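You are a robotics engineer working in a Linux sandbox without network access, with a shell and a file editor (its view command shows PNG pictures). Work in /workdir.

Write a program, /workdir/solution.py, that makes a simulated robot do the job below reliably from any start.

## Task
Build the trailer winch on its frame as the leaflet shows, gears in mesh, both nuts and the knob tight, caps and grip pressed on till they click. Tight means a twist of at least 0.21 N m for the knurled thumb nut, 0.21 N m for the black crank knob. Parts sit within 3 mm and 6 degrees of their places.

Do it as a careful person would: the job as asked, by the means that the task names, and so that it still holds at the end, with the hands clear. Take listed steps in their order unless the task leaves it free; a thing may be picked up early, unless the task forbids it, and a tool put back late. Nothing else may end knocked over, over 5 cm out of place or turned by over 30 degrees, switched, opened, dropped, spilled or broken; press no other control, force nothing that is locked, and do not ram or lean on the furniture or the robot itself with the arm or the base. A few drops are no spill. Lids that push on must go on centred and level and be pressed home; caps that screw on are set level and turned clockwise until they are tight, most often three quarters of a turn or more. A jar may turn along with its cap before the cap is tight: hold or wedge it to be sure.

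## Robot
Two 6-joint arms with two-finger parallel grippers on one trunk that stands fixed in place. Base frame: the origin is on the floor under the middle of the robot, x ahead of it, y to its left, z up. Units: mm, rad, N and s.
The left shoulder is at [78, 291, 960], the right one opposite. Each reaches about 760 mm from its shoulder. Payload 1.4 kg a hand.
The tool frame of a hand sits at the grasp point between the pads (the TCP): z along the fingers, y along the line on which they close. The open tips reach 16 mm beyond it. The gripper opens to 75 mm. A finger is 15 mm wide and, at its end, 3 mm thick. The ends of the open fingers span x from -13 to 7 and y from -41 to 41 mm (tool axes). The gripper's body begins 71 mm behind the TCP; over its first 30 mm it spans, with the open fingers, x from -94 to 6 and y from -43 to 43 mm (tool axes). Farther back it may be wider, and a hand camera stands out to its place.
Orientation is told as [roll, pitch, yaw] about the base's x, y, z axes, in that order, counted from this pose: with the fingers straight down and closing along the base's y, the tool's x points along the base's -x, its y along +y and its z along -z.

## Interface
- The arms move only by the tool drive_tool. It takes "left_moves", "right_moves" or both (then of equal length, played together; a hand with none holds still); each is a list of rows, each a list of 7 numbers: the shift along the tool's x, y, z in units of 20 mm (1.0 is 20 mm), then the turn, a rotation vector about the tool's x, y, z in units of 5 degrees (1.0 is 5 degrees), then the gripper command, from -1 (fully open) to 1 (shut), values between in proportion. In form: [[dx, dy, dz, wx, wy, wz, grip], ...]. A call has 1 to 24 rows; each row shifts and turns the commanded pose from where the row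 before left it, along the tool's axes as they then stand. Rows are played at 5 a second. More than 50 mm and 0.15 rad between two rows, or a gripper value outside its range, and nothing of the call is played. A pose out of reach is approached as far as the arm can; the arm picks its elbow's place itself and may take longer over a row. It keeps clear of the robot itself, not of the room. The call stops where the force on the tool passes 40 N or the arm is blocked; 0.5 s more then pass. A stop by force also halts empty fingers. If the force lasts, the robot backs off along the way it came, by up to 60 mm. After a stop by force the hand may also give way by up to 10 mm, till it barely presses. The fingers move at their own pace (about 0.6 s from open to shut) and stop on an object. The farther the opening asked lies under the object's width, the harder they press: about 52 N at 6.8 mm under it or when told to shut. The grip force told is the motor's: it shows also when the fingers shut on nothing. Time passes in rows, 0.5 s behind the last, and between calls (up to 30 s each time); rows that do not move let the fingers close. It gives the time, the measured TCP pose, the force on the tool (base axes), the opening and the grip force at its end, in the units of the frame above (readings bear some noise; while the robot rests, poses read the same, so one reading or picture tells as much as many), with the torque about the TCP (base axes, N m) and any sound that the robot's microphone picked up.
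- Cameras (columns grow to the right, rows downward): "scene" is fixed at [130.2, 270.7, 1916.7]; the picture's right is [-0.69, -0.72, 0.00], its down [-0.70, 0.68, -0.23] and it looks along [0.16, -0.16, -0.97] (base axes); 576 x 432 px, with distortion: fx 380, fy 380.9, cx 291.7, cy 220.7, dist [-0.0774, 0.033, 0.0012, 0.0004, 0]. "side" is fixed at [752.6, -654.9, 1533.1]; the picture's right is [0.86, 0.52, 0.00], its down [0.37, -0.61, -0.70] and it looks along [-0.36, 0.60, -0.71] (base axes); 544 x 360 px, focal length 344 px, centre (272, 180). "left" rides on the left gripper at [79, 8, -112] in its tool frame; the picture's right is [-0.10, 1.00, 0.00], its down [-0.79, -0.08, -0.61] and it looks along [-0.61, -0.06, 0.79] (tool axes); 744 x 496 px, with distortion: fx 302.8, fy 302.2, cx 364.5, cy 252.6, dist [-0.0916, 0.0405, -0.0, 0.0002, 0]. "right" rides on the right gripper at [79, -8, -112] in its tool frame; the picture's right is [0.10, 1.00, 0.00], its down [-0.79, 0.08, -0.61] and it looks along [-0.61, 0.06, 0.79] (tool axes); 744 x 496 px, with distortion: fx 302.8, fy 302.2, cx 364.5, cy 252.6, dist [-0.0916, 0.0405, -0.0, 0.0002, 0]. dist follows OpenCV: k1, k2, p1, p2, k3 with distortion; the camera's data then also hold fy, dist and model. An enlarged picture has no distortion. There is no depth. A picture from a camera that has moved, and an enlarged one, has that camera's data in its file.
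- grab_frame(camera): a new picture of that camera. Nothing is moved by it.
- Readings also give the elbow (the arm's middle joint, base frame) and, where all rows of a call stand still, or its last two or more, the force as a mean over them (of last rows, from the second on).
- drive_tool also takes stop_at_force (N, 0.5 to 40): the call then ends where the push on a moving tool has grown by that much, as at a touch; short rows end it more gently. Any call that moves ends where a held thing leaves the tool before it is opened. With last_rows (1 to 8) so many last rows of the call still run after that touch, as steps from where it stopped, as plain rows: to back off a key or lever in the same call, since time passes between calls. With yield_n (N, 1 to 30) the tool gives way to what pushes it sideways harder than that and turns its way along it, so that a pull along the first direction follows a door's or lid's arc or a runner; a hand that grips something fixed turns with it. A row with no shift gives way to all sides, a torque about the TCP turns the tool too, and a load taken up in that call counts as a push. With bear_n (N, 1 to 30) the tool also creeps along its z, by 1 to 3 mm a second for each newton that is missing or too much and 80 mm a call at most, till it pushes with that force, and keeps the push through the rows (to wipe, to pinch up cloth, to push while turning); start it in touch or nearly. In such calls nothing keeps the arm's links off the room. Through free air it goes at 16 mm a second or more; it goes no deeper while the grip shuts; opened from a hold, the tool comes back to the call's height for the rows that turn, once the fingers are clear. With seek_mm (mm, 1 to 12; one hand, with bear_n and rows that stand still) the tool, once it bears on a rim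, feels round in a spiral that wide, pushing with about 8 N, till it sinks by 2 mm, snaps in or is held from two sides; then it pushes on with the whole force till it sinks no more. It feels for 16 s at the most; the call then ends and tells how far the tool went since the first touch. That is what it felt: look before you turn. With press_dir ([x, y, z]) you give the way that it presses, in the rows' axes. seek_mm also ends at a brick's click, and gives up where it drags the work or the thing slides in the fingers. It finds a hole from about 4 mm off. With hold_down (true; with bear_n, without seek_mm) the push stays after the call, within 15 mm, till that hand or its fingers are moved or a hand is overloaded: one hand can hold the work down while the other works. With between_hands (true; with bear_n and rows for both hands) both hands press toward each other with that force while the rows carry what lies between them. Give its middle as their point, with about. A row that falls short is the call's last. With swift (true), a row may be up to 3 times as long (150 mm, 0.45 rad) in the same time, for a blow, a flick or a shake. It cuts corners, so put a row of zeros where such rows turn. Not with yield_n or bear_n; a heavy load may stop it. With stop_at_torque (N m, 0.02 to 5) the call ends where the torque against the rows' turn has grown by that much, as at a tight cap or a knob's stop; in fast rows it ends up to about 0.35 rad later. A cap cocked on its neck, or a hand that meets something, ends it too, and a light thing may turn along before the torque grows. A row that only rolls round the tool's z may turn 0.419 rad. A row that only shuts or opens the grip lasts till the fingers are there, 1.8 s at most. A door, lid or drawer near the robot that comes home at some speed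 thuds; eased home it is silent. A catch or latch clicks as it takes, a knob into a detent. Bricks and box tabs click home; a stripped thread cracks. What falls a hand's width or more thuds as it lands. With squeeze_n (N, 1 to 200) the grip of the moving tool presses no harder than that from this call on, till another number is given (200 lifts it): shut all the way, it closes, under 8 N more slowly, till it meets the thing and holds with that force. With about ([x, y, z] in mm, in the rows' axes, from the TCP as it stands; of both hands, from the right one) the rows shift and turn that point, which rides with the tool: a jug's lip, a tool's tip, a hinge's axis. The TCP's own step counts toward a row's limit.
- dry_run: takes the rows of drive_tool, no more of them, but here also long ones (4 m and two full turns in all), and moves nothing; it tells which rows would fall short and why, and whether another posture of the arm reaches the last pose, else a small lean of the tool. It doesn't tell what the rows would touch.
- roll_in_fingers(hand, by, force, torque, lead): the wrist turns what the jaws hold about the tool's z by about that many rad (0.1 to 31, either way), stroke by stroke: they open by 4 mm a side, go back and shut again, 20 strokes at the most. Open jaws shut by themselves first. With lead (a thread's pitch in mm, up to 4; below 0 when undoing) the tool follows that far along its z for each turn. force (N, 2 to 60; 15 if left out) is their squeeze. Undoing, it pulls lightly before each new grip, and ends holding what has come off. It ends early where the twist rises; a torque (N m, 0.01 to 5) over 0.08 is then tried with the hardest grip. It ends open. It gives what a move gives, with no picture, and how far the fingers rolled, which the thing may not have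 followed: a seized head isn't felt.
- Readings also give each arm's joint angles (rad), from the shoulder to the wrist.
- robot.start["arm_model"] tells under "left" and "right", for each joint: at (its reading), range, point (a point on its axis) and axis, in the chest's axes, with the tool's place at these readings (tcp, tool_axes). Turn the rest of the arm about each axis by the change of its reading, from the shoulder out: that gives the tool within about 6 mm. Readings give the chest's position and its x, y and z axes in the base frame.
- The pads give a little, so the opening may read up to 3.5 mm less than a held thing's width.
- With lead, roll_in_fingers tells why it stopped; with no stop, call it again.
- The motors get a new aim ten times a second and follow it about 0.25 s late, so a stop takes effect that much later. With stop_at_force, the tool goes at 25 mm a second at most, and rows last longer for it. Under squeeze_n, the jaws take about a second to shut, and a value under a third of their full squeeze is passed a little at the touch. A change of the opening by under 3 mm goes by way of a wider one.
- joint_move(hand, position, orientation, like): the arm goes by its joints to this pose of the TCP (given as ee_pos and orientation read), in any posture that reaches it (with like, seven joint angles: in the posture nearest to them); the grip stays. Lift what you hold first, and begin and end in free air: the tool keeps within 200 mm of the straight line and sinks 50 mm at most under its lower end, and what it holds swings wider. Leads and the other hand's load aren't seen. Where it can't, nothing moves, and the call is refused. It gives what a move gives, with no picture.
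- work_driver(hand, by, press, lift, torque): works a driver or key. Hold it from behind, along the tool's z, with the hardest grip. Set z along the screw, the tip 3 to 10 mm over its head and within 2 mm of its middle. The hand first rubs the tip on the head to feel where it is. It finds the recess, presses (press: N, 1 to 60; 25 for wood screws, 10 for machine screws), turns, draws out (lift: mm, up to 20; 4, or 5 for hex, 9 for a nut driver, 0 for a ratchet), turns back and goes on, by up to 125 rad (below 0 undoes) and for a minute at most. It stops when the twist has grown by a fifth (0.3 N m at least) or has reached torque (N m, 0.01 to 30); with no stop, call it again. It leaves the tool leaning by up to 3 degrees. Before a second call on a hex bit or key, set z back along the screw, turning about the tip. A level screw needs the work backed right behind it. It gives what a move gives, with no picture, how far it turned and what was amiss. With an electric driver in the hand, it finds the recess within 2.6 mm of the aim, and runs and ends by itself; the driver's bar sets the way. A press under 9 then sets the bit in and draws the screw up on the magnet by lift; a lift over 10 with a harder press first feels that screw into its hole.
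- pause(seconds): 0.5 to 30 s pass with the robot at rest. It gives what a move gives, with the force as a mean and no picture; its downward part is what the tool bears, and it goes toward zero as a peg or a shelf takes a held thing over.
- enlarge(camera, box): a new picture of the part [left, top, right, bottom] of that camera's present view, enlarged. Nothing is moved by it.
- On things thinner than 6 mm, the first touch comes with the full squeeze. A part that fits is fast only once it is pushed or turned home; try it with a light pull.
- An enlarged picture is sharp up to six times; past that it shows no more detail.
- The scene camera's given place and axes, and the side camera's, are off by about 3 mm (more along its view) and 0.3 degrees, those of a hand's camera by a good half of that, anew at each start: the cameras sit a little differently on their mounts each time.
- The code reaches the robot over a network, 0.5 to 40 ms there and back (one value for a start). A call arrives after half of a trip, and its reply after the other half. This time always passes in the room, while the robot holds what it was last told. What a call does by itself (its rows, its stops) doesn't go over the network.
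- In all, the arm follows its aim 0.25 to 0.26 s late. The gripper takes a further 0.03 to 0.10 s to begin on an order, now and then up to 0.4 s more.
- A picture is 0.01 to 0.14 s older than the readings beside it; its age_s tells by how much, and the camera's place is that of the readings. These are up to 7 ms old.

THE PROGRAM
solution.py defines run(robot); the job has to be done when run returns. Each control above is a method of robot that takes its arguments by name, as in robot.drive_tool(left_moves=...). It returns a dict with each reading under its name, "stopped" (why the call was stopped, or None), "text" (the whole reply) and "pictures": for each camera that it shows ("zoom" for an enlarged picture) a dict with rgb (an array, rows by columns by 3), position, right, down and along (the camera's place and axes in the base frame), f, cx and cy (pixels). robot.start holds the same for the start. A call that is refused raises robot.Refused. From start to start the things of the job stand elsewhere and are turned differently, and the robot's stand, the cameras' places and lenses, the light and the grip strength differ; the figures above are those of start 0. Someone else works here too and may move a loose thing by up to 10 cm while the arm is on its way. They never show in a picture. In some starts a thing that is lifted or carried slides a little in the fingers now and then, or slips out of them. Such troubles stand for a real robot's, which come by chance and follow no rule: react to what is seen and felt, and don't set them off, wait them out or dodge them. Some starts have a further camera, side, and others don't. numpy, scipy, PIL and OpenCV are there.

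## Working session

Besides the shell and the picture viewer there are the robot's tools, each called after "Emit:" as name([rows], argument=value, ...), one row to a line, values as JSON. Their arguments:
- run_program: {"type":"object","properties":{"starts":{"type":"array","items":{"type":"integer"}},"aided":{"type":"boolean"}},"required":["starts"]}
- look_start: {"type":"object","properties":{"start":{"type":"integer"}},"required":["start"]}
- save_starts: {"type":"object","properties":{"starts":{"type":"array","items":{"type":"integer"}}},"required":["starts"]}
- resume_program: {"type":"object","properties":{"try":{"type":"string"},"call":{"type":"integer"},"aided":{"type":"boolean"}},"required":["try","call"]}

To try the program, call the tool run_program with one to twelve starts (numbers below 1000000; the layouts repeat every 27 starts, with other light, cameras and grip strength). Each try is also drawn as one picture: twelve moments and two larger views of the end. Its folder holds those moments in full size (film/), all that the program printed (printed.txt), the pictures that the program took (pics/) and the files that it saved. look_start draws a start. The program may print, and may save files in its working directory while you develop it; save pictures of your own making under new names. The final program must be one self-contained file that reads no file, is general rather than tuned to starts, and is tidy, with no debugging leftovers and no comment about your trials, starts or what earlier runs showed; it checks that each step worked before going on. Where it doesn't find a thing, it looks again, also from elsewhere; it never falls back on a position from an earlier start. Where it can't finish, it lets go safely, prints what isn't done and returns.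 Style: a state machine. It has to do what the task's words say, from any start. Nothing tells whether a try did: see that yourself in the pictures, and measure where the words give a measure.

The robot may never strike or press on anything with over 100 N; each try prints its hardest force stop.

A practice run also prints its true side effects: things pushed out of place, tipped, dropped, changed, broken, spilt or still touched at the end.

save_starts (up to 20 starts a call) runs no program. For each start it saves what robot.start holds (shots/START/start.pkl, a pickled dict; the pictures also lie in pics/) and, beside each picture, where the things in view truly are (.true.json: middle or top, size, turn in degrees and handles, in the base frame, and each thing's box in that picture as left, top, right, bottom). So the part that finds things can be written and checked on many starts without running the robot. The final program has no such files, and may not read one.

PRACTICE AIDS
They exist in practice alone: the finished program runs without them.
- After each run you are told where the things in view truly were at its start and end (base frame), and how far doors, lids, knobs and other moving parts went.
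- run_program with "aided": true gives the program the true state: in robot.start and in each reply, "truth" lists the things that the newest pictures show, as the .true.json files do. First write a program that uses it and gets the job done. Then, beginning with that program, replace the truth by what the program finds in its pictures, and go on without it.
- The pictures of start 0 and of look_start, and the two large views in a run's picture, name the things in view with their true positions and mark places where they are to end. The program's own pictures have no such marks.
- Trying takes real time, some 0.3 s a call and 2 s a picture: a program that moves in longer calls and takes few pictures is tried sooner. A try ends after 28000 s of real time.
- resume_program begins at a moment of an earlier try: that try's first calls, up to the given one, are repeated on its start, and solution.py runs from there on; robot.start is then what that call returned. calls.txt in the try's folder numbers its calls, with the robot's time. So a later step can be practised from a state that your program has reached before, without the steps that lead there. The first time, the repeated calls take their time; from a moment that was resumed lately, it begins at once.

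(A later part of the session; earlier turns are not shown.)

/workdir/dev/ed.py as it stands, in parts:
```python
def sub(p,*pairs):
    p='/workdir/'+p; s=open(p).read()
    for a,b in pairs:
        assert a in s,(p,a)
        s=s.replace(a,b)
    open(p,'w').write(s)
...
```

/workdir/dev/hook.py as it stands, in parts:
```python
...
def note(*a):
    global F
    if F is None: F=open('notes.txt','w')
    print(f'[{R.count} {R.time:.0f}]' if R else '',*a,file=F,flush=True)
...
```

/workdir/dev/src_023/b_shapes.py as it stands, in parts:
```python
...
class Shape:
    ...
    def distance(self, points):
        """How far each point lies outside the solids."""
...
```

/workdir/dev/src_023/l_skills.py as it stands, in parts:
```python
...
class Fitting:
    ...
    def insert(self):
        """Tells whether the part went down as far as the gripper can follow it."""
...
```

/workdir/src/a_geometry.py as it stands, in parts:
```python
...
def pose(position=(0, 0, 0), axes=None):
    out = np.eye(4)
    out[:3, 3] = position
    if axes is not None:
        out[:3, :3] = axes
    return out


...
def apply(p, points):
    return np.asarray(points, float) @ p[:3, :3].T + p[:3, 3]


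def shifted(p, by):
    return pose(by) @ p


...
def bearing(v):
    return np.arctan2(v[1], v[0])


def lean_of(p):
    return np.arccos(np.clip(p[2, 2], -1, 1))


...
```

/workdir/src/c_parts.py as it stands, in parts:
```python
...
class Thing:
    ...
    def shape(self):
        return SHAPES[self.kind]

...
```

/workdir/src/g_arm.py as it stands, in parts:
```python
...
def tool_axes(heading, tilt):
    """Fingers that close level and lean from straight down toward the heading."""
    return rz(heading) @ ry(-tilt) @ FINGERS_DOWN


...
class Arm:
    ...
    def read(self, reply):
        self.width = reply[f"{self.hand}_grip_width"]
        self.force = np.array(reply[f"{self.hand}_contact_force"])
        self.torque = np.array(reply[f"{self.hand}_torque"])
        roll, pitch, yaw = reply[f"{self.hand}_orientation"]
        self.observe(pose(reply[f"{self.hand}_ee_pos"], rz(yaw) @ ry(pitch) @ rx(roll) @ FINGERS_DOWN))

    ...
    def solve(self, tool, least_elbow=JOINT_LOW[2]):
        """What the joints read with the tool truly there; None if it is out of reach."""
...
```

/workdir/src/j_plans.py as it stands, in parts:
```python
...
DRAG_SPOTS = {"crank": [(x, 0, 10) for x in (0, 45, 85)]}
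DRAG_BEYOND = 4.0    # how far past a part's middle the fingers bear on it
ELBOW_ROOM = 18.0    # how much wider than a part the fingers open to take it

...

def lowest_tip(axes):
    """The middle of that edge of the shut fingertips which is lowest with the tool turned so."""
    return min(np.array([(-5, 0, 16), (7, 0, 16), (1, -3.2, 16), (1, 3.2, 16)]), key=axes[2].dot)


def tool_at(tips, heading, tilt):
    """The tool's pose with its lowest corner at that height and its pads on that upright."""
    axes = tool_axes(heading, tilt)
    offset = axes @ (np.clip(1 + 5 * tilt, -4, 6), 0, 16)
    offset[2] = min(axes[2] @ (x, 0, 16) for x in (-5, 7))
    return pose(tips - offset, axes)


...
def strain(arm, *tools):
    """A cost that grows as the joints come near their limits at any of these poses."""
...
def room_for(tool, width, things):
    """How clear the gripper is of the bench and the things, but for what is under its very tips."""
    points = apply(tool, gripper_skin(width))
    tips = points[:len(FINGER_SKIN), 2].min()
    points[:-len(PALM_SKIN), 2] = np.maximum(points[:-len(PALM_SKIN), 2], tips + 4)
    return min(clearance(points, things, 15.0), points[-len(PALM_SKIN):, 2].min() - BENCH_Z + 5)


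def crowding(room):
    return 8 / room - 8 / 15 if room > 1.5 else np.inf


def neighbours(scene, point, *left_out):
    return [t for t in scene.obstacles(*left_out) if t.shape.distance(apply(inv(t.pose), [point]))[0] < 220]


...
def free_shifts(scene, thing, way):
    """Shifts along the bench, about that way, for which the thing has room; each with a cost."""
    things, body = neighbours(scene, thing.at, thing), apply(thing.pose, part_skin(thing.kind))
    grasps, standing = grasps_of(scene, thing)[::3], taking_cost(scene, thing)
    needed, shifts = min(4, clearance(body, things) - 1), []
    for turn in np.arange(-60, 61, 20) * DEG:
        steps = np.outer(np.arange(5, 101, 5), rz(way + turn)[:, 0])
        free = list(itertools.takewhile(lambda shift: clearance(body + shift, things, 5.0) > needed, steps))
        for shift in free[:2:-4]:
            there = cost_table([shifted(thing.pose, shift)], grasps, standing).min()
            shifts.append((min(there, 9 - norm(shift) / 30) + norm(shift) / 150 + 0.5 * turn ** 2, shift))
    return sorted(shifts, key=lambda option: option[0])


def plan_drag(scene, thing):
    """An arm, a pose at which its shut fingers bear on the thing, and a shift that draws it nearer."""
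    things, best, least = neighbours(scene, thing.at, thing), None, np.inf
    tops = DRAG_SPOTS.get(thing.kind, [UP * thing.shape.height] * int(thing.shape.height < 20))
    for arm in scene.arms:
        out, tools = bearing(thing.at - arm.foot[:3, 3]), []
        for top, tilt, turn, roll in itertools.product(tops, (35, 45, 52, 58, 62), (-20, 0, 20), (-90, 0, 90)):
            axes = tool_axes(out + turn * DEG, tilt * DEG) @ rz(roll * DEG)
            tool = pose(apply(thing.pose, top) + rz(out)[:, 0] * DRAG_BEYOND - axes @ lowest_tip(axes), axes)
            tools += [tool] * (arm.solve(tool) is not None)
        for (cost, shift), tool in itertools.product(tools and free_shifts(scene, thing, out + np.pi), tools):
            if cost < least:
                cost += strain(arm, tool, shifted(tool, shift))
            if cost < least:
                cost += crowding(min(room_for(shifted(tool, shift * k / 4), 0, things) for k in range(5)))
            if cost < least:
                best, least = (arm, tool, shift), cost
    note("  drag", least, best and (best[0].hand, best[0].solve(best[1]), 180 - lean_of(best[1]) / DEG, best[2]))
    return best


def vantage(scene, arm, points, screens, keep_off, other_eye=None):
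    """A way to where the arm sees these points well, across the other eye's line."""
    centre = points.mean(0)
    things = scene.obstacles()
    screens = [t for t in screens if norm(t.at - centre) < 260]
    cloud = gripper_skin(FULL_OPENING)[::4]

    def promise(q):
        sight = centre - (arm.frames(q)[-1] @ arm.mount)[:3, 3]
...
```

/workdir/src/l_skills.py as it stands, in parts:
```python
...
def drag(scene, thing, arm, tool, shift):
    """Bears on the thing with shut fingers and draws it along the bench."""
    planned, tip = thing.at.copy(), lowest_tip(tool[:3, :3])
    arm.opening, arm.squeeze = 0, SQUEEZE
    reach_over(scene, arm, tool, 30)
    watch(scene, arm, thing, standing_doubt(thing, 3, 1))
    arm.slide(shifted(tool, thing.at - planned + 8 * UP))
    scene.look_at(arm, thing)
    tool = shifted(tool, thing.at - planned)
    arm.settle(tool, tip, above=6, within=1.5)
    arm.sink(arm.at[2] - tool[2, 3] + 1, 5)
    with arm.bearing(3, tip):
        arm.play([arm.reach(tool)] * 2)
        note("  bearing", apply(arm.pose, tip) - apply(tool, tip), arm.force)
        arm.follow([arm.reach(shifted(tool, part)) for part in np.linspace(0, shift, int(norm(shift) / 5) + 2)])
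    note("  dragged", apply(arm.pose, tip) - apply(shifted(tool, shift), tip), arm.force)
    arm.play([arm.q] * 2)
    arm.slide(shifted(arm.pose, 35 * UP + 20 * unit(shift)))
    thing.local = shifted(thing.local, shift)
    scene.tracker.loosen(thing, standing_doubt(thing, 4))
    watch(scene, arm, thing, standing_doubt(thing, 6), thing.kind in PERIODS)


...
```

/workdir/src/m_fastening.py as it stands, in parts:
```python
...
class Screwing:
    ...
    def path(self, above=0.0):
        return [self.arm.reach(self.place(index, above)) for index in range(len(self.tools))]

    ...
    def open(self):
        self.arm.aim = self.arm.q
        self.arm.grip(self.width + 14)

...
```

```bash
cd /workdir; cat src/h_scene.py src/c_parts.py; sed -n 1,50p src/d_vision.py; cat dev/q1.py dev/drv.py dev/hook.py
```

```text
from g_arm import *

# ------------------------------------------------------------------- scene

FOOT_HEIGHTS = {"frame": FRAME_HEIGHT, "plate": 14.0, "washer": 19.0, "shaft": 4.0}
PAIRS = ("washer", "nut", "tube")
FINEST = 4.5    # pixels to a mm; finer pictures show more than the shapes know of
ENOUGH = 0.2    # the support from which a thing counts as seen


def standing_doubt(thing, shift, rise=0.15, lean=0.001):
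    """The doubt about a thing that rests within about that shift of its place."""
    length = np.ptp(thing.shape.bounds[:, 2 * thing.lying])
    turn = shift / length if thing.kind in PERIODS or thing.lying else 1e-3
    carry = adjoint(pose(UP * thing.lying * length / 2, thing.pose[:3, :3].T))
    return carry @ spread(shift, shift, rise, lean, lean, turn) @ carry.T


def corners_of(thing):
    return apply(thing.pose, list(itertools.product(*thing.shape.bounds.T)))


def sight_floor(view, points):
    """A pivot on the line of sight to these points, and the errors that one picture leaves there."""
    centre = points.mean(0)
    sight = centre - view.camera[:3, 3]
    across = unit(np.cross(view.camera[:3, 1], sight))
    pivot = pose(centre, np.c_[across, np.cross(unit(sight), across), unit(sight)])
    size = np.sqrt(np.mean(norm(points - centre) ** 2))
    error = np.hypot(0.12, 0.25 * norm(sight) / view.focal[0])
    return pivot, spread(1, 1, 0.7 * norm(sight) / size, 1.5 / size, 1.5 / size, 1 / size) * error ** 2


class Scene:
    """What is known of the bench and the arms, and the looking that keeps it true."""

    def __init__(self, robot):
        self.robot = robot
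        self.tracker = Tracker()
        self.arms = [Arm(robot, hand, self.tracker) for hand in SIDES]
        self.arms[1].partner, self.arms[0].partner = self.arms
        self.things = []
        self.leaflet = self.corners = None

    def all(self, *kinds):
        return [thing for thing in self.things if thing.kind in kinds]

    def one(self, kind):
        return self.all(kind)[0]

    def add(self, thing, doubt):
        self.things.append(thing)
        self.tracker.enter(thing, doubt)

    def obstacles(self, *left_out):
        fixed = [self.leaflet, Thing("trunk", np.eye(4))]
        return [thing for thing in self.things + fixed if thing and thing not in left_out]

    def screens(self):
        """All that may hide something from a camera."""
        return self.things + [piece for arm in self.arms for piece in arm.gripper()]

    # -- the camera overhead

    def overhead(self):
        whole = View(self.robot.grab_frame(camera="scene")["pictures"]["scene"])
        ground = np.mgrid[200:841:20, -560:801:20, 740:801:60].reshape(3, -1).T
        at = whole.pixels(ground)
        at, size = at[whole.inside(at, 0)], whole.size // 4
        low, tiles = np.floor(at.min(0)), []
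        for cell in np.unique((at - low) // (size - 4), axis=0):
            corner = np.clip(low + cell * (size - 4) - 2, 0, whole.size - size)
            tiles.append(self.enlarge("scene", np.r_[corner, corner + size]))
        return overhead_map(whole, tiles)

    def enlarge(self, camera, box):
        reply = self.robot.enlarge(camera=camera, box=[int(edge) for edge in box])
        return View(reply["pictures"]["zoom"])

    def lacking(self, kind):
        return 1 + (kind in PAIRS) - len(self.all(kind))

    def survey(self, sought):
        """Finds all that is not built in; of the sought kind, it keeps only what it sees."""
        view = self.overhead()
        free, self.corners, self.leaflet = find_bench(view)
        loose = [t for t in self.things if t.kind != "frame" and (not t.carrier or t.carrier in self.all("block"))]
        for thing in self.things:
            if thing not in loose:
                cover(view, free, thing)
        self.things = [t for t in self.things if t not in loose or t.kind != sought]
        for kind in MARKS:
            known = [thing for thing in self.all(kind) if thing in loose]
            wanted = self.lacking(kind) + len(known)
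            if not wanted or kind == sought and kind in LYING:
                continue
            for new in likeliest(find(view, kind, free, BENCH_Z + FOOT_HEIGHTS.get(kind, 0)), wanted):
                cover(view, free, new)
                if known and (not self.lacking(kind) or min(norm(old.at - new.at) for old in known) < 10):
                    self.renew(known, new)
                else:
                    self.add(new, standing_doubt(new, 1.5))
        if self.lacking("frame"):
            raise Lost("the frame is not in sight")
        for _ in range(self.lacking(sought)):
            self.seek(view, sought)
        self.add_holders()

    def renew(self, known, new):
        """Moves the nearest of the known things to where the new one was found."""
        thing = min(known, key=lambda old: norm(old.at - new.at))
        known.remove(thing)
        thing.local = new.local
        self.tracker.enter(thing, standing_doubt(thing, 1.5))

    def seek(self, view, kind):
        """Looks on a map for a thing of that kind: on the bench, on the frame, or fallen over."""
        frame = self.one("frame")
        bench, deck = np.zeros((2, *view.rgb.shape[:2]), np.uint8)
        cv2.fillConvexPoly(bench, hull_of(view, np.c_[self.corners, np.full(4, BENCH_Z)]), 1)
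        cv2.fillConvexPoly(deck, hull_of(view, apply(frame.pose, np.c_[rounded(250, 114), np.zeros(4)])), 1)
        for thing in (*self.things, self.leaflet):
            if thing.kind not in ("stand", "rack") or kind in LYING:
                cover(view, bench, thing)
            if thing is not frame:
                cover(view, deck, thing)
        for thing in likeliest(find(view, kind, bench, BENCH_Z + FOOT_HEIGHTS.get(kind, 0))
                               + find(view, kind, deck, frame.at[2]) + find_lying(view, kind, bench), 1):
            self.add(thing, standing_doubt(thing, 2.0))

    def add_holders(self):
        """Adds what follows from the things found: the holders, and the shaft in its block."""
        washers = [washer.at for washer in self.all("washer") if not washer.carrier]
        if self.lacking("stand") and len(washers) == 2:
            stand = Thing("stand", upright(*np.mean(washers, 0)[:2], BENCH_Z, bearing(np.subtract(*washers))))
            self.add(stand, standing_doubt(stand, 1.5))
        if self.lacking("rack") and self.all("plate"):
            rack = Thing("rack", raised(self.one("plate").pose, -FOOT_HEIGHTS["plate"]))
            self.add(rack, standing_doubt(rack, 2.0))
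        if self.lacking("shaft") and self.all("block"):
            shaft = Thing("shaft", pose(UP * FOOT_HEIGHTS["shaft"]), self.one("block"))
            self.add(shaft, spread(0.4, 0.4, 0.3, 0.01, 0.01, 0.01))

    # -- the cameras on the hands

    def picture(self, arm, points=None):
        """A hand's picture, enlarged round these points; and its camera's pose on the eye."""
        view, lens = None, arm.lens
        arm.rest()
        arm.partner.rest()
        if points is not None:
            at = lens.lens(apply(inv(arm.eye.pose @ arm.mount), points)).clip(0, lens.size)
            half = lens.size * np.clip(((np.ptp(at, axis=0) + 16) / lens.size).max(), 1 / 6, 1) / 2
            middle = np.clip((at.min(0) + at.max(0)) / 2, half, lens.size - half)
            if half[0] < 0.35 * lens.size[0]:
                view = self.enlarge(arm.hand, np.r_[middle - half, middle + half])
        view = view or View(self.robot.grab_frame(camera=arm.hand)["pictures"][arm.hand])
        arm.observe(view.camera @ inv(arm.mount))
        view.eye, view.mount = arm.eye, arm.mount
        if points is not None:
            view.shrink(FINEST * norm(np.mean(points, 0) - self.aimed(view).camera[:3, 3]) / view.focal[0])
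        view.screens = [t for t in self.screens() if t.kind != "palm" or norm(t.at - arm.at) > 1]
        return self.aimed(view)

    @staticmethod
    def aimed(view):
        view.camera = view.eye.pose @ view.mount
        return view

    def match(self, view, things, extra=None):
        """Fits the things, as one body, to the picture. Gives the support and what to accept."""
        points, ways, _ = self.aimed(view).edges_of(things, view.screens)
        if len(points) < 12:
            return 0.0, None
        pivot, floor = sight_floor(view, points)
        slopes = np.mean([self.tracker.slopes(thing, view.eye, pivot) for thing in things], 0)
        doubt = self.tracker.expect(slopes) + floor * len(things)
        if extra is not None:
            carry = adjoint(inv(pivot) @ things[0].pose)
            doubt = doubt + carry @ extra @ carry.T
        fit = align(view, points, ways, pivot, doubt, search(view, points, ways, pivot, doubt))
        oddness = fit.step @ np.linalg.solve(doubt, fit.step)
        note("   fit", [t.kind for t in things][:2], len(points), "sup %.2f odd %.1f" % (fit.support, oddness),
             fit.step * (1, 1, 1, 57.3, 57.3, 57.3), "wide" if extra is not None else "")
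        return fit.support - 0.002 * oddness, (slopes, fit.step, doubt, fit.spread)

    def sight(self, view, thing, extra=None):
        """Updates on the thing if it shows; `extra` is how far it may have moved unnoticed."""
        support, finding = self.match(view, [thing])
        if extra is not None:
            wider, other = self.match(view, [thing], extra)
            if wider > max(ENOUGH, 1.12 * support + 0.02):
                self.tracker.loosen(thing, extra)
                self.tracker.accept(*other)
                self.tracker.loosen(thing, extra / 16)
                support, finding = self.match(view, [thing])
        if support > ENOUGH:
            self.tracker.accept(*finding)
        return support

    def find_among(self, view, thing, poses):
        """Moves the thing's model to that one of these poses which fits the picture best."""
        def support(place):
            self.tracker.hand_over(thing, thing.carrier, place)
            return self.match(view, [thing])[0]

        self.tracker.hand_over(thing, thing.carrier, max(poses, key=support))

    def find_turn(self, view, thing):
        period = PERIODS[thing.kind]
        count = int(period / (12 * DEG)) + 1
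        self.tracker.loosen(thing, spread(0, 0, 0, 0, 0, period / count / 3))
        yaws = wrap(np.arange(count) * period / count, period)
        self.find_among(view, thing, [thing.pose @ pose(axes=rz(yaw)) for yaw in yaws])

    def look_at(self, arm, thing, extra=None, any_turn=False):
        view = self.picture(arm, corners_of(thing))
        if any_turn:
            self.find_turn(view, thing)
        support = self.sight(view, thing, extra)
        show(self.aimed(view), [thing])  # DEV
        return support > ENOUGH

    def look_around(self, arm, together=False):
        """Takes the arm's bearings from all that stands in its wide view."""
        view = self.picture(arm)
        standing = [t for t in self.things if t.carrier is None and t.kind not in ("rack", "shaft")]
        if together:
            support, finding = self.match(view, standing)
            if support > 0.5 * ENOUGH:
                self.tracker.accept(*finding)
        owner = self.aimed(view).edges_of(standing, view.screens)[2]
        counts = np.bincount(owner, minlength=len(standing))
        supports = {standing[i]: self.sight(view, standing[i]) for i in np.argsort(-counts) if counts[i] > 30}
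        show(self.aimed(view), standing)  # DEV
        return supports

    def look_at_fingers(self, arm):
        """Learns how the camera sits on its hand."""
        fingers = arm.gripper()[:2]
        edges = [(apply(f.pose, f.shape.rims[:, 0]), f.shape.rims[:, 1] @ f.pose[:3, :3].T) for f in fingers]
        points, ways = (np.vstack(part) for part in zip(*edges))
        view = self.picture(arm, points)
        pivot, floor = sight_floor(view, points)
        slopes = self.tracker.slopes(arm, arm.eye, pivot)
        doubt = self.tracker.expect(slopes) + floor
        fit = align(view, points, ways, pivot, doubt, search(view, points, ways, pivot, doubt))
        note("fingers", arm.hand, fit.support, fit.step)
        if fit.support > ENOUGH:
            self.tracker.accept(slopes, fit.step, doubt, fit.spread)
from b_shapes import *

# ------------------------------------------------------------------- parts
# A thing's origin is at its foot, on the axis of its hole. The frame's lies on top of its
# plate, with x from the left stud to the right one.

FRAME_HEIGHT = 24.0
LEFT_STUD, AXLE, BEARING, RIGHT_STUD = (-105, 0), (-30, 0), (32.5, 0), (105, 0)
PAWL_POST, STOP_PIN = (72, -20), (52, -31)
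CRANK_PIN = (115, 0)
STAND_PEGS = ((-28, 0), (28, 0))


def frame_shape():
    s = Shape(1.0).slab(270, 120, 3, -FRAME_HEIGHT, -4).slab(249.8, 113.9, 12, -4, 0)
    s.rim(rounded(55, 14, 0, (62, 40)), 0.3).holes(0, 7.25, at=BEARING)
    for screw in itertools.product((-110, 110), (-44, 44)):
        s.holes(1.5, 4.4, at=screw)
    for stud in (LEFT_STUD, RIGHT_STUD):
        s.pin(4, 0, 84.7, 2.5, 3, stud)
    s.pin(6, 0, 83.5, 4.8, 1.2, AXLE).pin(3, 0, 19.3, 2.2, 0.8, STOP_PIN)
    s.pin(8, 0, 11.7, 7.3, 0.8, PAWL_POST).pin(4, 11.7, 29.6, 3, 1.2, PAWL_POST)
    return s.paint("white", rounded(230, 104, 20), 0)


def drum_shape():
    s = Shape().prism(gear(40, 52.5, 47, (0.08, 0.205, 0.32)), 0, 8).core(47, 0, 8)
    s.rod(27, 8, 51).holes(51, 10.7, 7.15)
    return s.paint("brass", circle(41), 8).paint("blue", circle(19), 51)


def shaft_shape():
    s = Shape().rod(7, 0, 16).prism(gear(10, 15, 9.4, (0.05, 0.19, 0.3), 90 * DEG), 16, 26)
    s.core(9.4, 16, 26).prism(hexagon(15), 26, 37).core(7.5, 26, 37).rod(7, 37, 110)
    return s.prism(hexagon(10), 110, 119).core(5, 110, 119).pin(3.75, 119, 130, 2.5, 1.5)


def ring_shape():
    s = Shape().prism(toothed(12, [(0, 18), (0.06, 14.6)]), 0, 10).core(14.6, 0, 10)
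    return s.rim(hexagon(16.3), 10).paint("steel", circle(12), 10)


def pawl_shape():
    outline = np.vstack([polar(9, np.linspace(-129.5, 129.5, 60) * DEG), (-34.9, 1), (-34.9, -1)])
    s = Shape().prism(outline, 0, 10).core(9, 0, 10).holes(10, 4.55)
    for x, half in ((-14, 5), (-22, 3.4), (-29, 2), (-34.5, 0.9)):
        s.box((x, -half, 0), (0, half, 10))
    return s.paint("red", np.vstack([circle(6.8), rounded(18, 2, 1, (-17, 0))]), 10)


def plate_shape():
    s = Shape(1.0).slab(250, 48, 12, 0, 4)
    for at, radius in ((LEFT_STUD, 4.5), (AXLE, 6.3), (BEARING, 9.85), (RIGHT_STUD, 4.5)):
        s.holes(4, radius, at=at)
    return s.paint("white", rounded(230, 36, 15), 4)


def crank_shape():
    outline = rounded(138.3, 26, 6.3, (56.15, 0))
    outline[:, 1] -= 2.9 * np.sign(outline[:, 1]) * (outline[:, 0] > 50)
    s = Shape().prism(outline, 0, 10).rim(hexagon(10.6), 10).pin(5, 10, 50, 4.2, 1, CRANK_PIN)
    s.box((-11, -11.3, 0), (50, 11.3, 10)).box((40, -9.6, 0), (122, 9.6, 10))
    return s.paint("white", rounded(85, 10, 5, (55, 0)), 10)


def nut_shape():
    s = Shape().rod(9, 0, 5).rim(circle(14.35), 5.05, -1).flank(14.8, 5, 13).core(14.5, 5, 12.6)
    return s.core(13.2, 5, 14).holes(14, 5, 13.6).paint("brass", circle(9), 14)


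def knob_shape():
    s = Shape().rod(9, 0, 5).rim(lobed(17, 3), 4.5, -1).rim(lobed(17, 3), 15.8)
    for lobe in polar(11.8, np.arange(18, 360, 72) * DEG):
        s.flank(6, 5, 15, lobe).core(5.9, 5.3, 14.5, lobe)
    s.core(14, 4.5, 15.8).holes(16, 8.4, 5.05)
    return s.paint("black", circle(11), 16).paint("brass", circle(6.6), 16)


def stand_shape():
    s = Shape(1.0).slab(100, 40, 0, 0, 6)
    for peg in STAND_PEGS:
        s.core(9, 6, 19, peg).pin(5.1, 19, 25.2, 4, 1, peg)
    return s.paint("wood", rounded(10, 30, 5), 6)


def rack_shape():
    s = Shape(1.0).box((-67, -10, 0), (67, 10, 6))
    return s.slab(12, 80, 0, 0, 14, (-67, 0)).slab(12, 80, 0, 0, 14, (67, 0))


def leaflet_shape():
    s = Shape()
    for z in range(0, 300, 30):
        s.box((-220, 0.45 * z - 2, z), (220, 250, z + 30))
    return s


# A finger's cross-sections in tool axes: z, least x and thickness.
FINGER = np.array([(16, -5, 3.2), (4, -16, 4.8), (-11, -29, 7.5), (-25, -42, 12.5), (-39, -60, 17.5),
                   (-50, -96, 22.5), (-66, -96, 23)], float)


def finger_shape(side):
    s = Shape()
    for wire in (((-41.7, 1.57, -24.8), (-16.2, -0.13, 3.2)), ((-3.4, 0, 15.95), (4.6, 0, 15.95)),
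                 ((6.6, 0.3, 14.85), (6.6, 2.4, 14.85)), ((6.1, 4.78, 4.2), (6.1, 7.44, -10.8)),
                 ((6.1, 8.1, -12.8), (6.1, 13.1, -24.8))):
        s.wire(*np.multiply(wire, (1, side, 1)))
    for sections in (FINGER[:3], FINGER[2:5], FINGER[4:]):
        s.hull([(x, side * y, z) for z, back, thick in sections for x in (back, 7) for y in (0, thick)])
    return s


def palm_shape():
    s = Shape().box((-95, -44, -91), (7, 44, -66)).core(32, -200, -91, (-44, 0))
    return s.box((68, -25, -142), (104, 25, -104)).box((0, -16, -130), (70, 16, -100))


SHAPES = {
    "finger": finger_shape(1),
    "thumb": finger_shape(-1),
    "palm": palm_shape(),
    "frame": frame_shape(),
    "washer": Shape().rod(16, 0, 2.5).holes(2.5, 7.15).paint("white", circle(11.5), 2.5),
    "drum": drum_shape(),
    "cheek": Shape().rod(40, 0, 1.8).rod(12.85, 1.8, 12).holes(12, 7.1)
                    .paint("brass", circle(30), 1.8),
    "shaft": shaft_shape(),
    "ring": ring_shape(),
    "pawl": pawl_shape(),
    "yellow cap": Shape().pin(8, 0, 11.6, 7.35, 1.5).paint("yellow", circle(4), 11.6),
    "tube": Shape().rod(9.5, 0, 70).holes(70, 4.6).paint("white", circle(7), 70),
    "plate": plate_shape(),
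    "bush": Shape().rod(9, 0, 3.6).rod(14, 3.6, 12.6).holes(12.6, 7.3)
                   .paint("bronze", circle(10.2), 12.6),
    "nut": nut_shape(),
    "blue cap": Shape().pin(11.5, 0, 13.2, 10.9, 1.5).paint("blue", circle(6), 13.2),
    "crank": crank_shape(),
    "knob": knob_shape(),
    "grip": Shape().pin(13.4, 0, 66, 10.7, 3).paint("black", circle(6), 66),
    "stand": stand_shape(),
    "rack": rack_shape(),
    "block": Shape(1.0).slab(50, 50, 0, 0, 20).paint("wood", circle(20), 20),
    "leaflet": leaflet_shape(),
    "trunk": Shape().box((-200, -420, 0), (165, 420, 1300)),
}
# The turn after which a thing looks the same again; the others are round.
PERIODS = {kind: degrees * DEG for kind, degrees in dict(
    frame=360, drum=9, shaft=180, ring=60, pawl=360, plate=360, crank=360, knob=72,
    stand=180, rack=180, block=90).items()}


@dataclass(eq=False)
class Thing:
    kind: str
    local: np.ndarray         # its pose on its carrier
    carrier: object = None    # an arm, another thing, or None for the bench

    @property
    def shape(self):
        return SHAPES[self.kind]

    @property
    def pose(self):
        return self.local if self.carrier is None else self.carrier.pose @ self.local

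    @property
    def at(self):
        return self.pose[:3, 3]

    @property
    def lying(self):
        return lean_of(self.pose) > 1

    def slopes(self):
        """How it moves in the base frame with each of its unknowns."""
        return adjoint(self.pose)

    def correct(self, step):
        self.local = self.local @ nudge(step)
from c_parts import *


# ------------------------------------------------------------------ vision

# Ranges of log(red / green), log(green / blue) and log(brightness), less the bench's.
GLARE = ((0.02, 0.22), (-0.13, 0.45), (0.55, 3))
COLOURS = {
    "bench": [((-0.04, 0.035), (-0.055, 0.035), (-3, 0.3))],
    "white": [((0.03, 0.14), (-0.18, 0.03), (0.1, 3))],
    "black": [((0.08, 0.22), (-0.38, -0.08), (-3, 0.1))],
    "steel": [((0.04, 0.22), (-0.38, -0.05), (-3, 3))],
    "red": [((0.45, 1.3), (-0.2, 0.05), (-3, 3))],
    "blue": [((-0.5, 0.0), (-0.9, -0.3), (-3, 3))],
    "yellow": [((0.1, 0.33), (0.45, 1.1), (-3, 3))],
    "wood": [((0.2, 0.33), (0.12, 0.26), (-3, 3))],
    "brass": [((0.05, 0.31), (0.24, 0.55), (-3, 3)), GLARE],
    "bronze": [((0.25, 0.55), (0.08, 0.45), (-3, 3)), GLARE],
}


class View:
    """A picture with its lens, and the pose that its camera is believed to have."""

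    def __init__(self, picture):
        self.rgb = np.asarray(picture["rgb"], np.float32)
        self.size = np.array(self.rgb.shape[1::-1])
        self.focal = np.array([picture["f"], picture.get("fy", picture["f"])])
        self.centre = np.array([picture["cx"], picture["cy"]]) - 0.5
        self.dist = np.array(picture.get("dist", np.zeros(5)), float)
        u, _, v = np.linalg.svd(np.array([picture[k] for k in ("right", "down", "along")]).T)
        self.camera = pose(picture["position"], u @ v)
        self._grain = {}

    def shrink(self, share):
        size = np.rint(self.size * min(share, 1)).astype(int)
        self.rgb = cv2.resize(self.rgb, size, interpolation=cv2.INTER_AREA)
        self.focal = self.focal * size / self.size
        self.centre = (self.centre + 0.5) * size / self.size - 0.5
        self.size = size

    def pixels(self, points):
        return self.lens(apply(inv(self.camera), points))

    def lens(self, local):
        xy = local[..., :2] / np.maximum(local[..., 2:], 1.0)
        if self.dist.any():
            k1, k2, p1, p2, k3 = self.dist
            x, y = xy[..., 0], xy[..., 1]
            r2 = np.minimum(x * x + y * y, 9)
from rp import *
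def omap(r,c0):
    w=View(r.pic(c0)); T=[]; c=c0+1
    while c<=len(r.L) and r.call(c)[0]=='enlarge' and r.call(c)[1]['camera']=='scene': T.append(View(r.pic(c))); c+=1
    return overhead_map(w,T)
def surveys(r): return [i+1 for i,(n,k,_) in enumerate(r.L) if n=='grab_frame' and k['camera']=='scene']
def crop(m,p,h=60,z=4):
    u,v=m.pixels(np.array(p,float)).astype(int); return cv2.resize(np.clip(m.rgb[max(v-h,0):v+h,max(u-h,0):u+h,::-1],0,255).astype(np.uint8),None,fx=z,fy=z,interpolation=cv2.INTER_CUBIC)
if __name__=='__main__':
    r=Run('023_start6'); m=omap(r,surveys(r)[0]); cv2.imwrite('/tmp/a.png',crop(m,(532,151,750)))
    free,_,_=find_bench(m); import e_survey; e_survey.note=print
    s=mark_strength(m,'ring'); u,v=m.pixels(np.array((532,151,750.))).astype(int); print(s[v-20:v+20,u-20:u+20].max(),(s*free).max())
    free[:]=0; free[v-20:v+20,u-20:u+20]=1; find(m,'ring',free)
    j=np.unravel_index(np.argmax(s*free),s.shape); c=m.ground(j[::-1],750); print(m.sample(m.pixels(np.c_[circle(12,c[:2]),np.full(90,750)])[::10],m.tones))
import sys; sys.path.insert(0,'/workdir/dev')
import hook,traceback
from n_main import *
SUB={}
SKIP=('ring','yellow cap','bush','nut','blue cap','cheek','washer','knob')
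def run(robot):
    robot=hook.attach(robot)
    real=Builder.give_up
    def give_up(b):
        if b.todo and b.step.kind in SKIP and len(b.todo)>1 and not any(a.held for a in b.scene.arms):
            note('SKIPPED',b.step.kind); print('skipped',b.step.kind,b.mishaps[-1])
            if b.fitting: b.done.append(b.thing)
            b.todo.pop(0); b.fitting=None; b.mishaps=[]; return b.recover
        return real(b)
    Builder.give_up=give_up
    try:
        st=hook.restore()
        if st is None:
            b=Builder(robot); name='survey'
            if hook.start_number() in SUB: b.todo=[STEPS[i] for i in SUB[hook.start_number()]]
        else: b,name=st
        b.run(getattr(b,name))
    except Exception: note(traceback.format_exc()); print(traceback.format_exc()[-300:])
    finally: robot.save()
"""Development harness: call log, notes with sim time, overlays."""
import sys,os,pickle,time,json,glob,importlib
sys.path[:0]=['/workdir/src','/workdir/dev']
import numpy as np,cv2
np.set_printoptions(precision=2,suppress=True,linewidth=200)
class Log:
    def __init__(s,robot): s.r=robot; s.log=[]; s.start=robot.start; s.Refused=robot.Refused; s.time=robot.start['time_s']; s.truth=robot.start.get('truth'); s.count=0
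    def __getattr__(s,n):
        if n.startswith('__'): raise AttributeError(n)
        def f(**k):
            if s.time>CAP: raise TimeoutError('sim cap')
            r=getattr(s.r,n)(**k); s.count+=1; s.log.append((n,k,{a:b for a,b in r.items() if a!='pictures'})); s.time=r.get('time_s',s.time)
            if r.get('truth'): s.truth=r['truth']
            odd=[l for l in r['text'].split('\n') if n not in('enlarge','grab_frame') and l and not l.startswith(('left_','right_','time_s','chest','left joints allow','right joints allow'))]
            odd=[l for l in odd if 'stops so far' not in l and 'every row is in reach' not in l]
            if odd: note('  REPLY',*odd)
            return r
        return f
    def save(s): pickle.dump(s.log,open('log.pkl','wb'))
R=None; F=None; CAP=3600
def note(*a):
    global F
    if F is None: F=open('notes.txt','w')
    print(f'[{R.count} {R.time:.0f}]' if R else '',*a,file=F,flush=True)
import a_geometry; a_geometry.note=note
def attach(robot):
    global R; R=Log(robot); return R
def show(view,things,tag=''):
    from util import draw
    os.makedirs('ov',exist_ok=True)
    if R and R.truth and len(things)<6:
        for t in things:
            G=[g for g in R.truth if NAMES.get(t.kind,'#') in g['name']]
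            if G:
                o={'pawl':-13,'crank':56}.get(t.kind,0); c=a_geometry.apply(t.pose,(o,0,t.shape.height/2)); g=min(G,key=lambda g:np.linalg.norm(c-g['centre']))
                from c_parts import PERIODS
                note('     TRUTH',t.kind,'err',c-g['centre'],'yaw %.1f'%(np.degrees(a_geometry.wrap(a_geometry.yaw_of(t.pose)-np.radians(g['yaw']),PERIODS[t.kind])) if t.kind in PERIODS else 0),g['centre'],g['foot_top_z'],'lean %.1f'%np.degrees(a_geometry.lean_of(t.pose)))
    with open('obs.pkl','ab') as f: pickle.dump((R.count,view.camera,[(t.kind,t.pose,type(t.carrier).__name__) for t in things],[(t.kind,t.pose) for t in getattr(view,'screens',()) if t not in things]),f)
    cv2.imwrite(f'ov/{R.count if R else 0:04d}_{things[0].kind.replace(" ","")}{tag}.jpg',draw(view,things,getattr(view,'screens',())),[1,90])
a_geometry.show=show
class P(pickle.Pickler):
    def persistent_id(s,o): return 'robot' if isinstance(o,Log) else None
class U(pickle.Unpickler):
    def persistent_load(s,i): return R
def last_reading():
    for n,k,r in reversed(R.log):
        if 'left_ee_pos' in r: return r
    return R.start
def checkpoint(obj,label=''):
    os.makedirs('ck',exist_ok=True); r=last_reading(); name=f'ck/{R.count:04d}'
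    with open(name+'.pkl','wb') as f: P(f).dump(obj)
    json.dump([R.count,R.time,r['left_ee_pos']+r['right_ee_pos']],open(name+'.json','w')); note('CHECKPOINT',label); R.save()
def start_number(): return int(os.getcwd().split('start')[-1].split('_')[0])
def restore():
    if R.start['time_s']<1: return None
    best=[]
    for f in glob.glob(f'/workdir/runs/*_start{start_number()}/ck/*.json')+glob.glob(f'/workdir/runs/*_start{start_number()}_*/ck/*.json'):
        c,t,p=json.load(open(f)); best.append((round(abs(t-R.start['time_s'])+np.abs(np.array(p)-(R.start['left_ee_pos']+R.start['right_ee_pos'])).sum(),1),f,c))
    d,f,R.count=min(best); note('RESTORED',f,d)
    return U(open(f[:-4]+'pkl','rb')).load()
def load(f): return U(open(f,'rb')).load()
a_geometry.checkpoint=checkpoint
NAMES={'washer':'washer','drum':'strap drum','cheek':'cheek','shaft':'pinion','ring':'ratchet','pawl':'red pawl','tube':'tube','plate':'side plate','bush':'bush','crank':'winch crank','nut':'thumb nut','knob':'knob','yellow cap':'yellow'}
```

```bash
cd /workdir; cat dev/ed.py; cat > /tmp/e1.py <<'EOF'
import sys; sys.path.insert(0,'/workdir/dev')
from ed import *
p='/workdir/src/j_plans.py'
sub(p,('''DRAG_BEYOND = 4.0    # how far past a part's middle the fingers bear on it\n''',''))
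s=open(p).read()
a=s.index('def lowest_tip'); b=s.index('def tool_at')
s=s[:a]+'''def hook_of(axes):
    """The spot on the back of the lower finger that bears on a part's far edge to drag it."""
    return np.array([-1.5, -4.1 * np.sign(axes[2, 1]), 9])


'''+s[b:]
a=s.index('def plan_drag'); b=s.index('def vantage')
s=s[:a]+'''def hooks_on(thing, heading):
    """Poses at which shut fingers reach over a low thing with that heading and lie on its far edge."""
    for top in DRAG_SPOTS.get(thing.kind, [UP * thing.shape.height] * int(thing.shape.height < 20)):
        ray = apply(thing.pose, top) + np.outer(np.arange(0, 22, 0.5), rz(heading)[:, 0])
        for edge in ray[thing.shape.distance(apply(inv(thing.pose), ray - 1.5 * UP)) > 0][:1]:
            for tilt, roll in itertools.product((35, 42, 48, 53, 58, 62), (-90, 90)):
                axes = tool_axes(heading, tilt * DEG) @ rz(roll * DEG)
                yield pose(edge - axes @ hook_of(axes), axes)


def plan_drag(scene, thing):
    """An arm, a pose at which its shut fingers hook the thing, and a shift that draws it nearer."""
    things, best, least = neighbours(scene, thing.at, thing), None, np.inf
    for arm in scene.arms:
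        out = bearing(thing.at - arm.foot[:3, 3])
        if thing.lying or all(arm.solve(tool) is None for tool in hooks_on(thing, out)):
            continue
        for (price, shift), slant in itertools.product(free_shifts(scene, thing, out + np.pi), (0, -0.3, 0.3)):
            for tool in hooks_on(thing, bearing(-shift) + slant):
                cost = price + 2 * abs(slant) + (np.pi - lean_of(tool)) ** 2
                if cost < least:
                    cost += strain(arm, tool, shifted(tool, shift))
                if cost < least:
                    cost += crowding(min(room_for(shifted(tool, shift * k / 4), 0, things) for k in range(5)))
                if cost < least:
                    best, least = (arm, tool, shift), cost
    note("  drag", least, best and (best[0].hand, best[0].solve(best[1]), 180 - lean_of(best[1]) / DEG, best[2]))
    return best


'''+s[b:]
s=s.replace("for shift in free[:2:-4]:","for shift in free[:3:-4]:")
open(p,'w').write(s)
sub('/workdir/src/l_skills.py',('lowest_tip(tool[:3, :3])','hook_of(tool[:3, :3])'),('"""Bears on the thing with shut fingers and draws it along the bench."""','"""Hooks the thing with shut fingers and draws it along the bench."""'))
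EOF
python3 /tmp/e1.py; cd dev; (python3 p2.py 18 9 14 25 > /tmp/a.txt &  python3 p2.py 19 12 4 8 5 > /tmp/b.txt; wait); cat /tmp/a.txt /tmp/b.txt
```

```text
def sub(p,*pairs):
    p='/workdir/'+p; s=open(p).read()
    for a,b in pairs:
        assert a in s,(p,a)
        s=s.replace(a,b)
    open(p,'w').write(s)
def cut(p,a,b,new):
    p='/workdir/'+p; s=open(p).read(); i=s.index(a); j=s.index(b,i) if b else len(s)
    open(p,'w').write(s[:i]+new+s[j:])
18 frame [518. 112.] -90 122s pawl r0/4.9 l45/2.4 | nut DRAGr t45 e0.97 [-91. -41.] l45/1.8 | crank r57/6.6 r45/0.9 | knob DRAGr t62 e1.06 [-60.  -6.] r45/1.8
9 frame [473. 158.] -90 115s pawl r45/2.6 | nut DRAGr t52 e0.90 [-75. -27.] r40/1.5 | crank r35/4.3 l20/0.2
14 frame [525. 122.] -90 150s ring DRAGl t58 e1.04 [-38. -12.] l49/3.2 | crank DRAGl t35 e1.18 [-17.  47.] l20/8.1 l20/0.7
25 frame [474. 112.] -90 124s pawl l20/5.1 r45/2.4 | crank r20/4.4 l30/0.4
19 frame [465. 164.] -90 76s pawl r30/5.0 l45/2.4 | bush l52/3.0 | nut r52/5.4 l0/0.2
12 frame [521. 208.] -90 97s ring DRAGl t52 e1.10 [-40. -45.] l40/2.5 | pawl r49/3.4 | nut DRAGl t35 e0.78 [-35.   0.] l45/1.9 | crank l30/5.0 l10/0.3 | knob r49/2.9
4 frame [473. 167.] -90 54s pawl DRAGr t52 e0.91 [-40.  -6.] r49/2.8
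8 frame [468. 153.] -90 99s pawl r40/4.9 | crank r40/4.4 l20/0.2
5 frame [458. 162.] -90 55s pawl r40/4.9Traceback (most recent call last):
  File "/tmp/e1.py", line 4, in <module>
    sub(p,('''DRAG_BEYOND = 4.0    # how far past a part's middle the fingers bear on it\n''',''))
    ~~~^^^^^^^^^^^^^^^^^^^^^^^^^^^^^^^^^^^^^^^^^^^^^^^^^^^^^^^^^^^^^^^^^^^^^^^^^^^^^^^^^^^^^^^^^^^
  File "/workdir/dev/ed.py", line 2, in sub
    p='/workdir/'+p; s=open(p).read()
                       ~~~~^^^
FileNotFoundError: [Errno 2] No such file or directory: '/workdir//workdir/src/j_plans.py'
```

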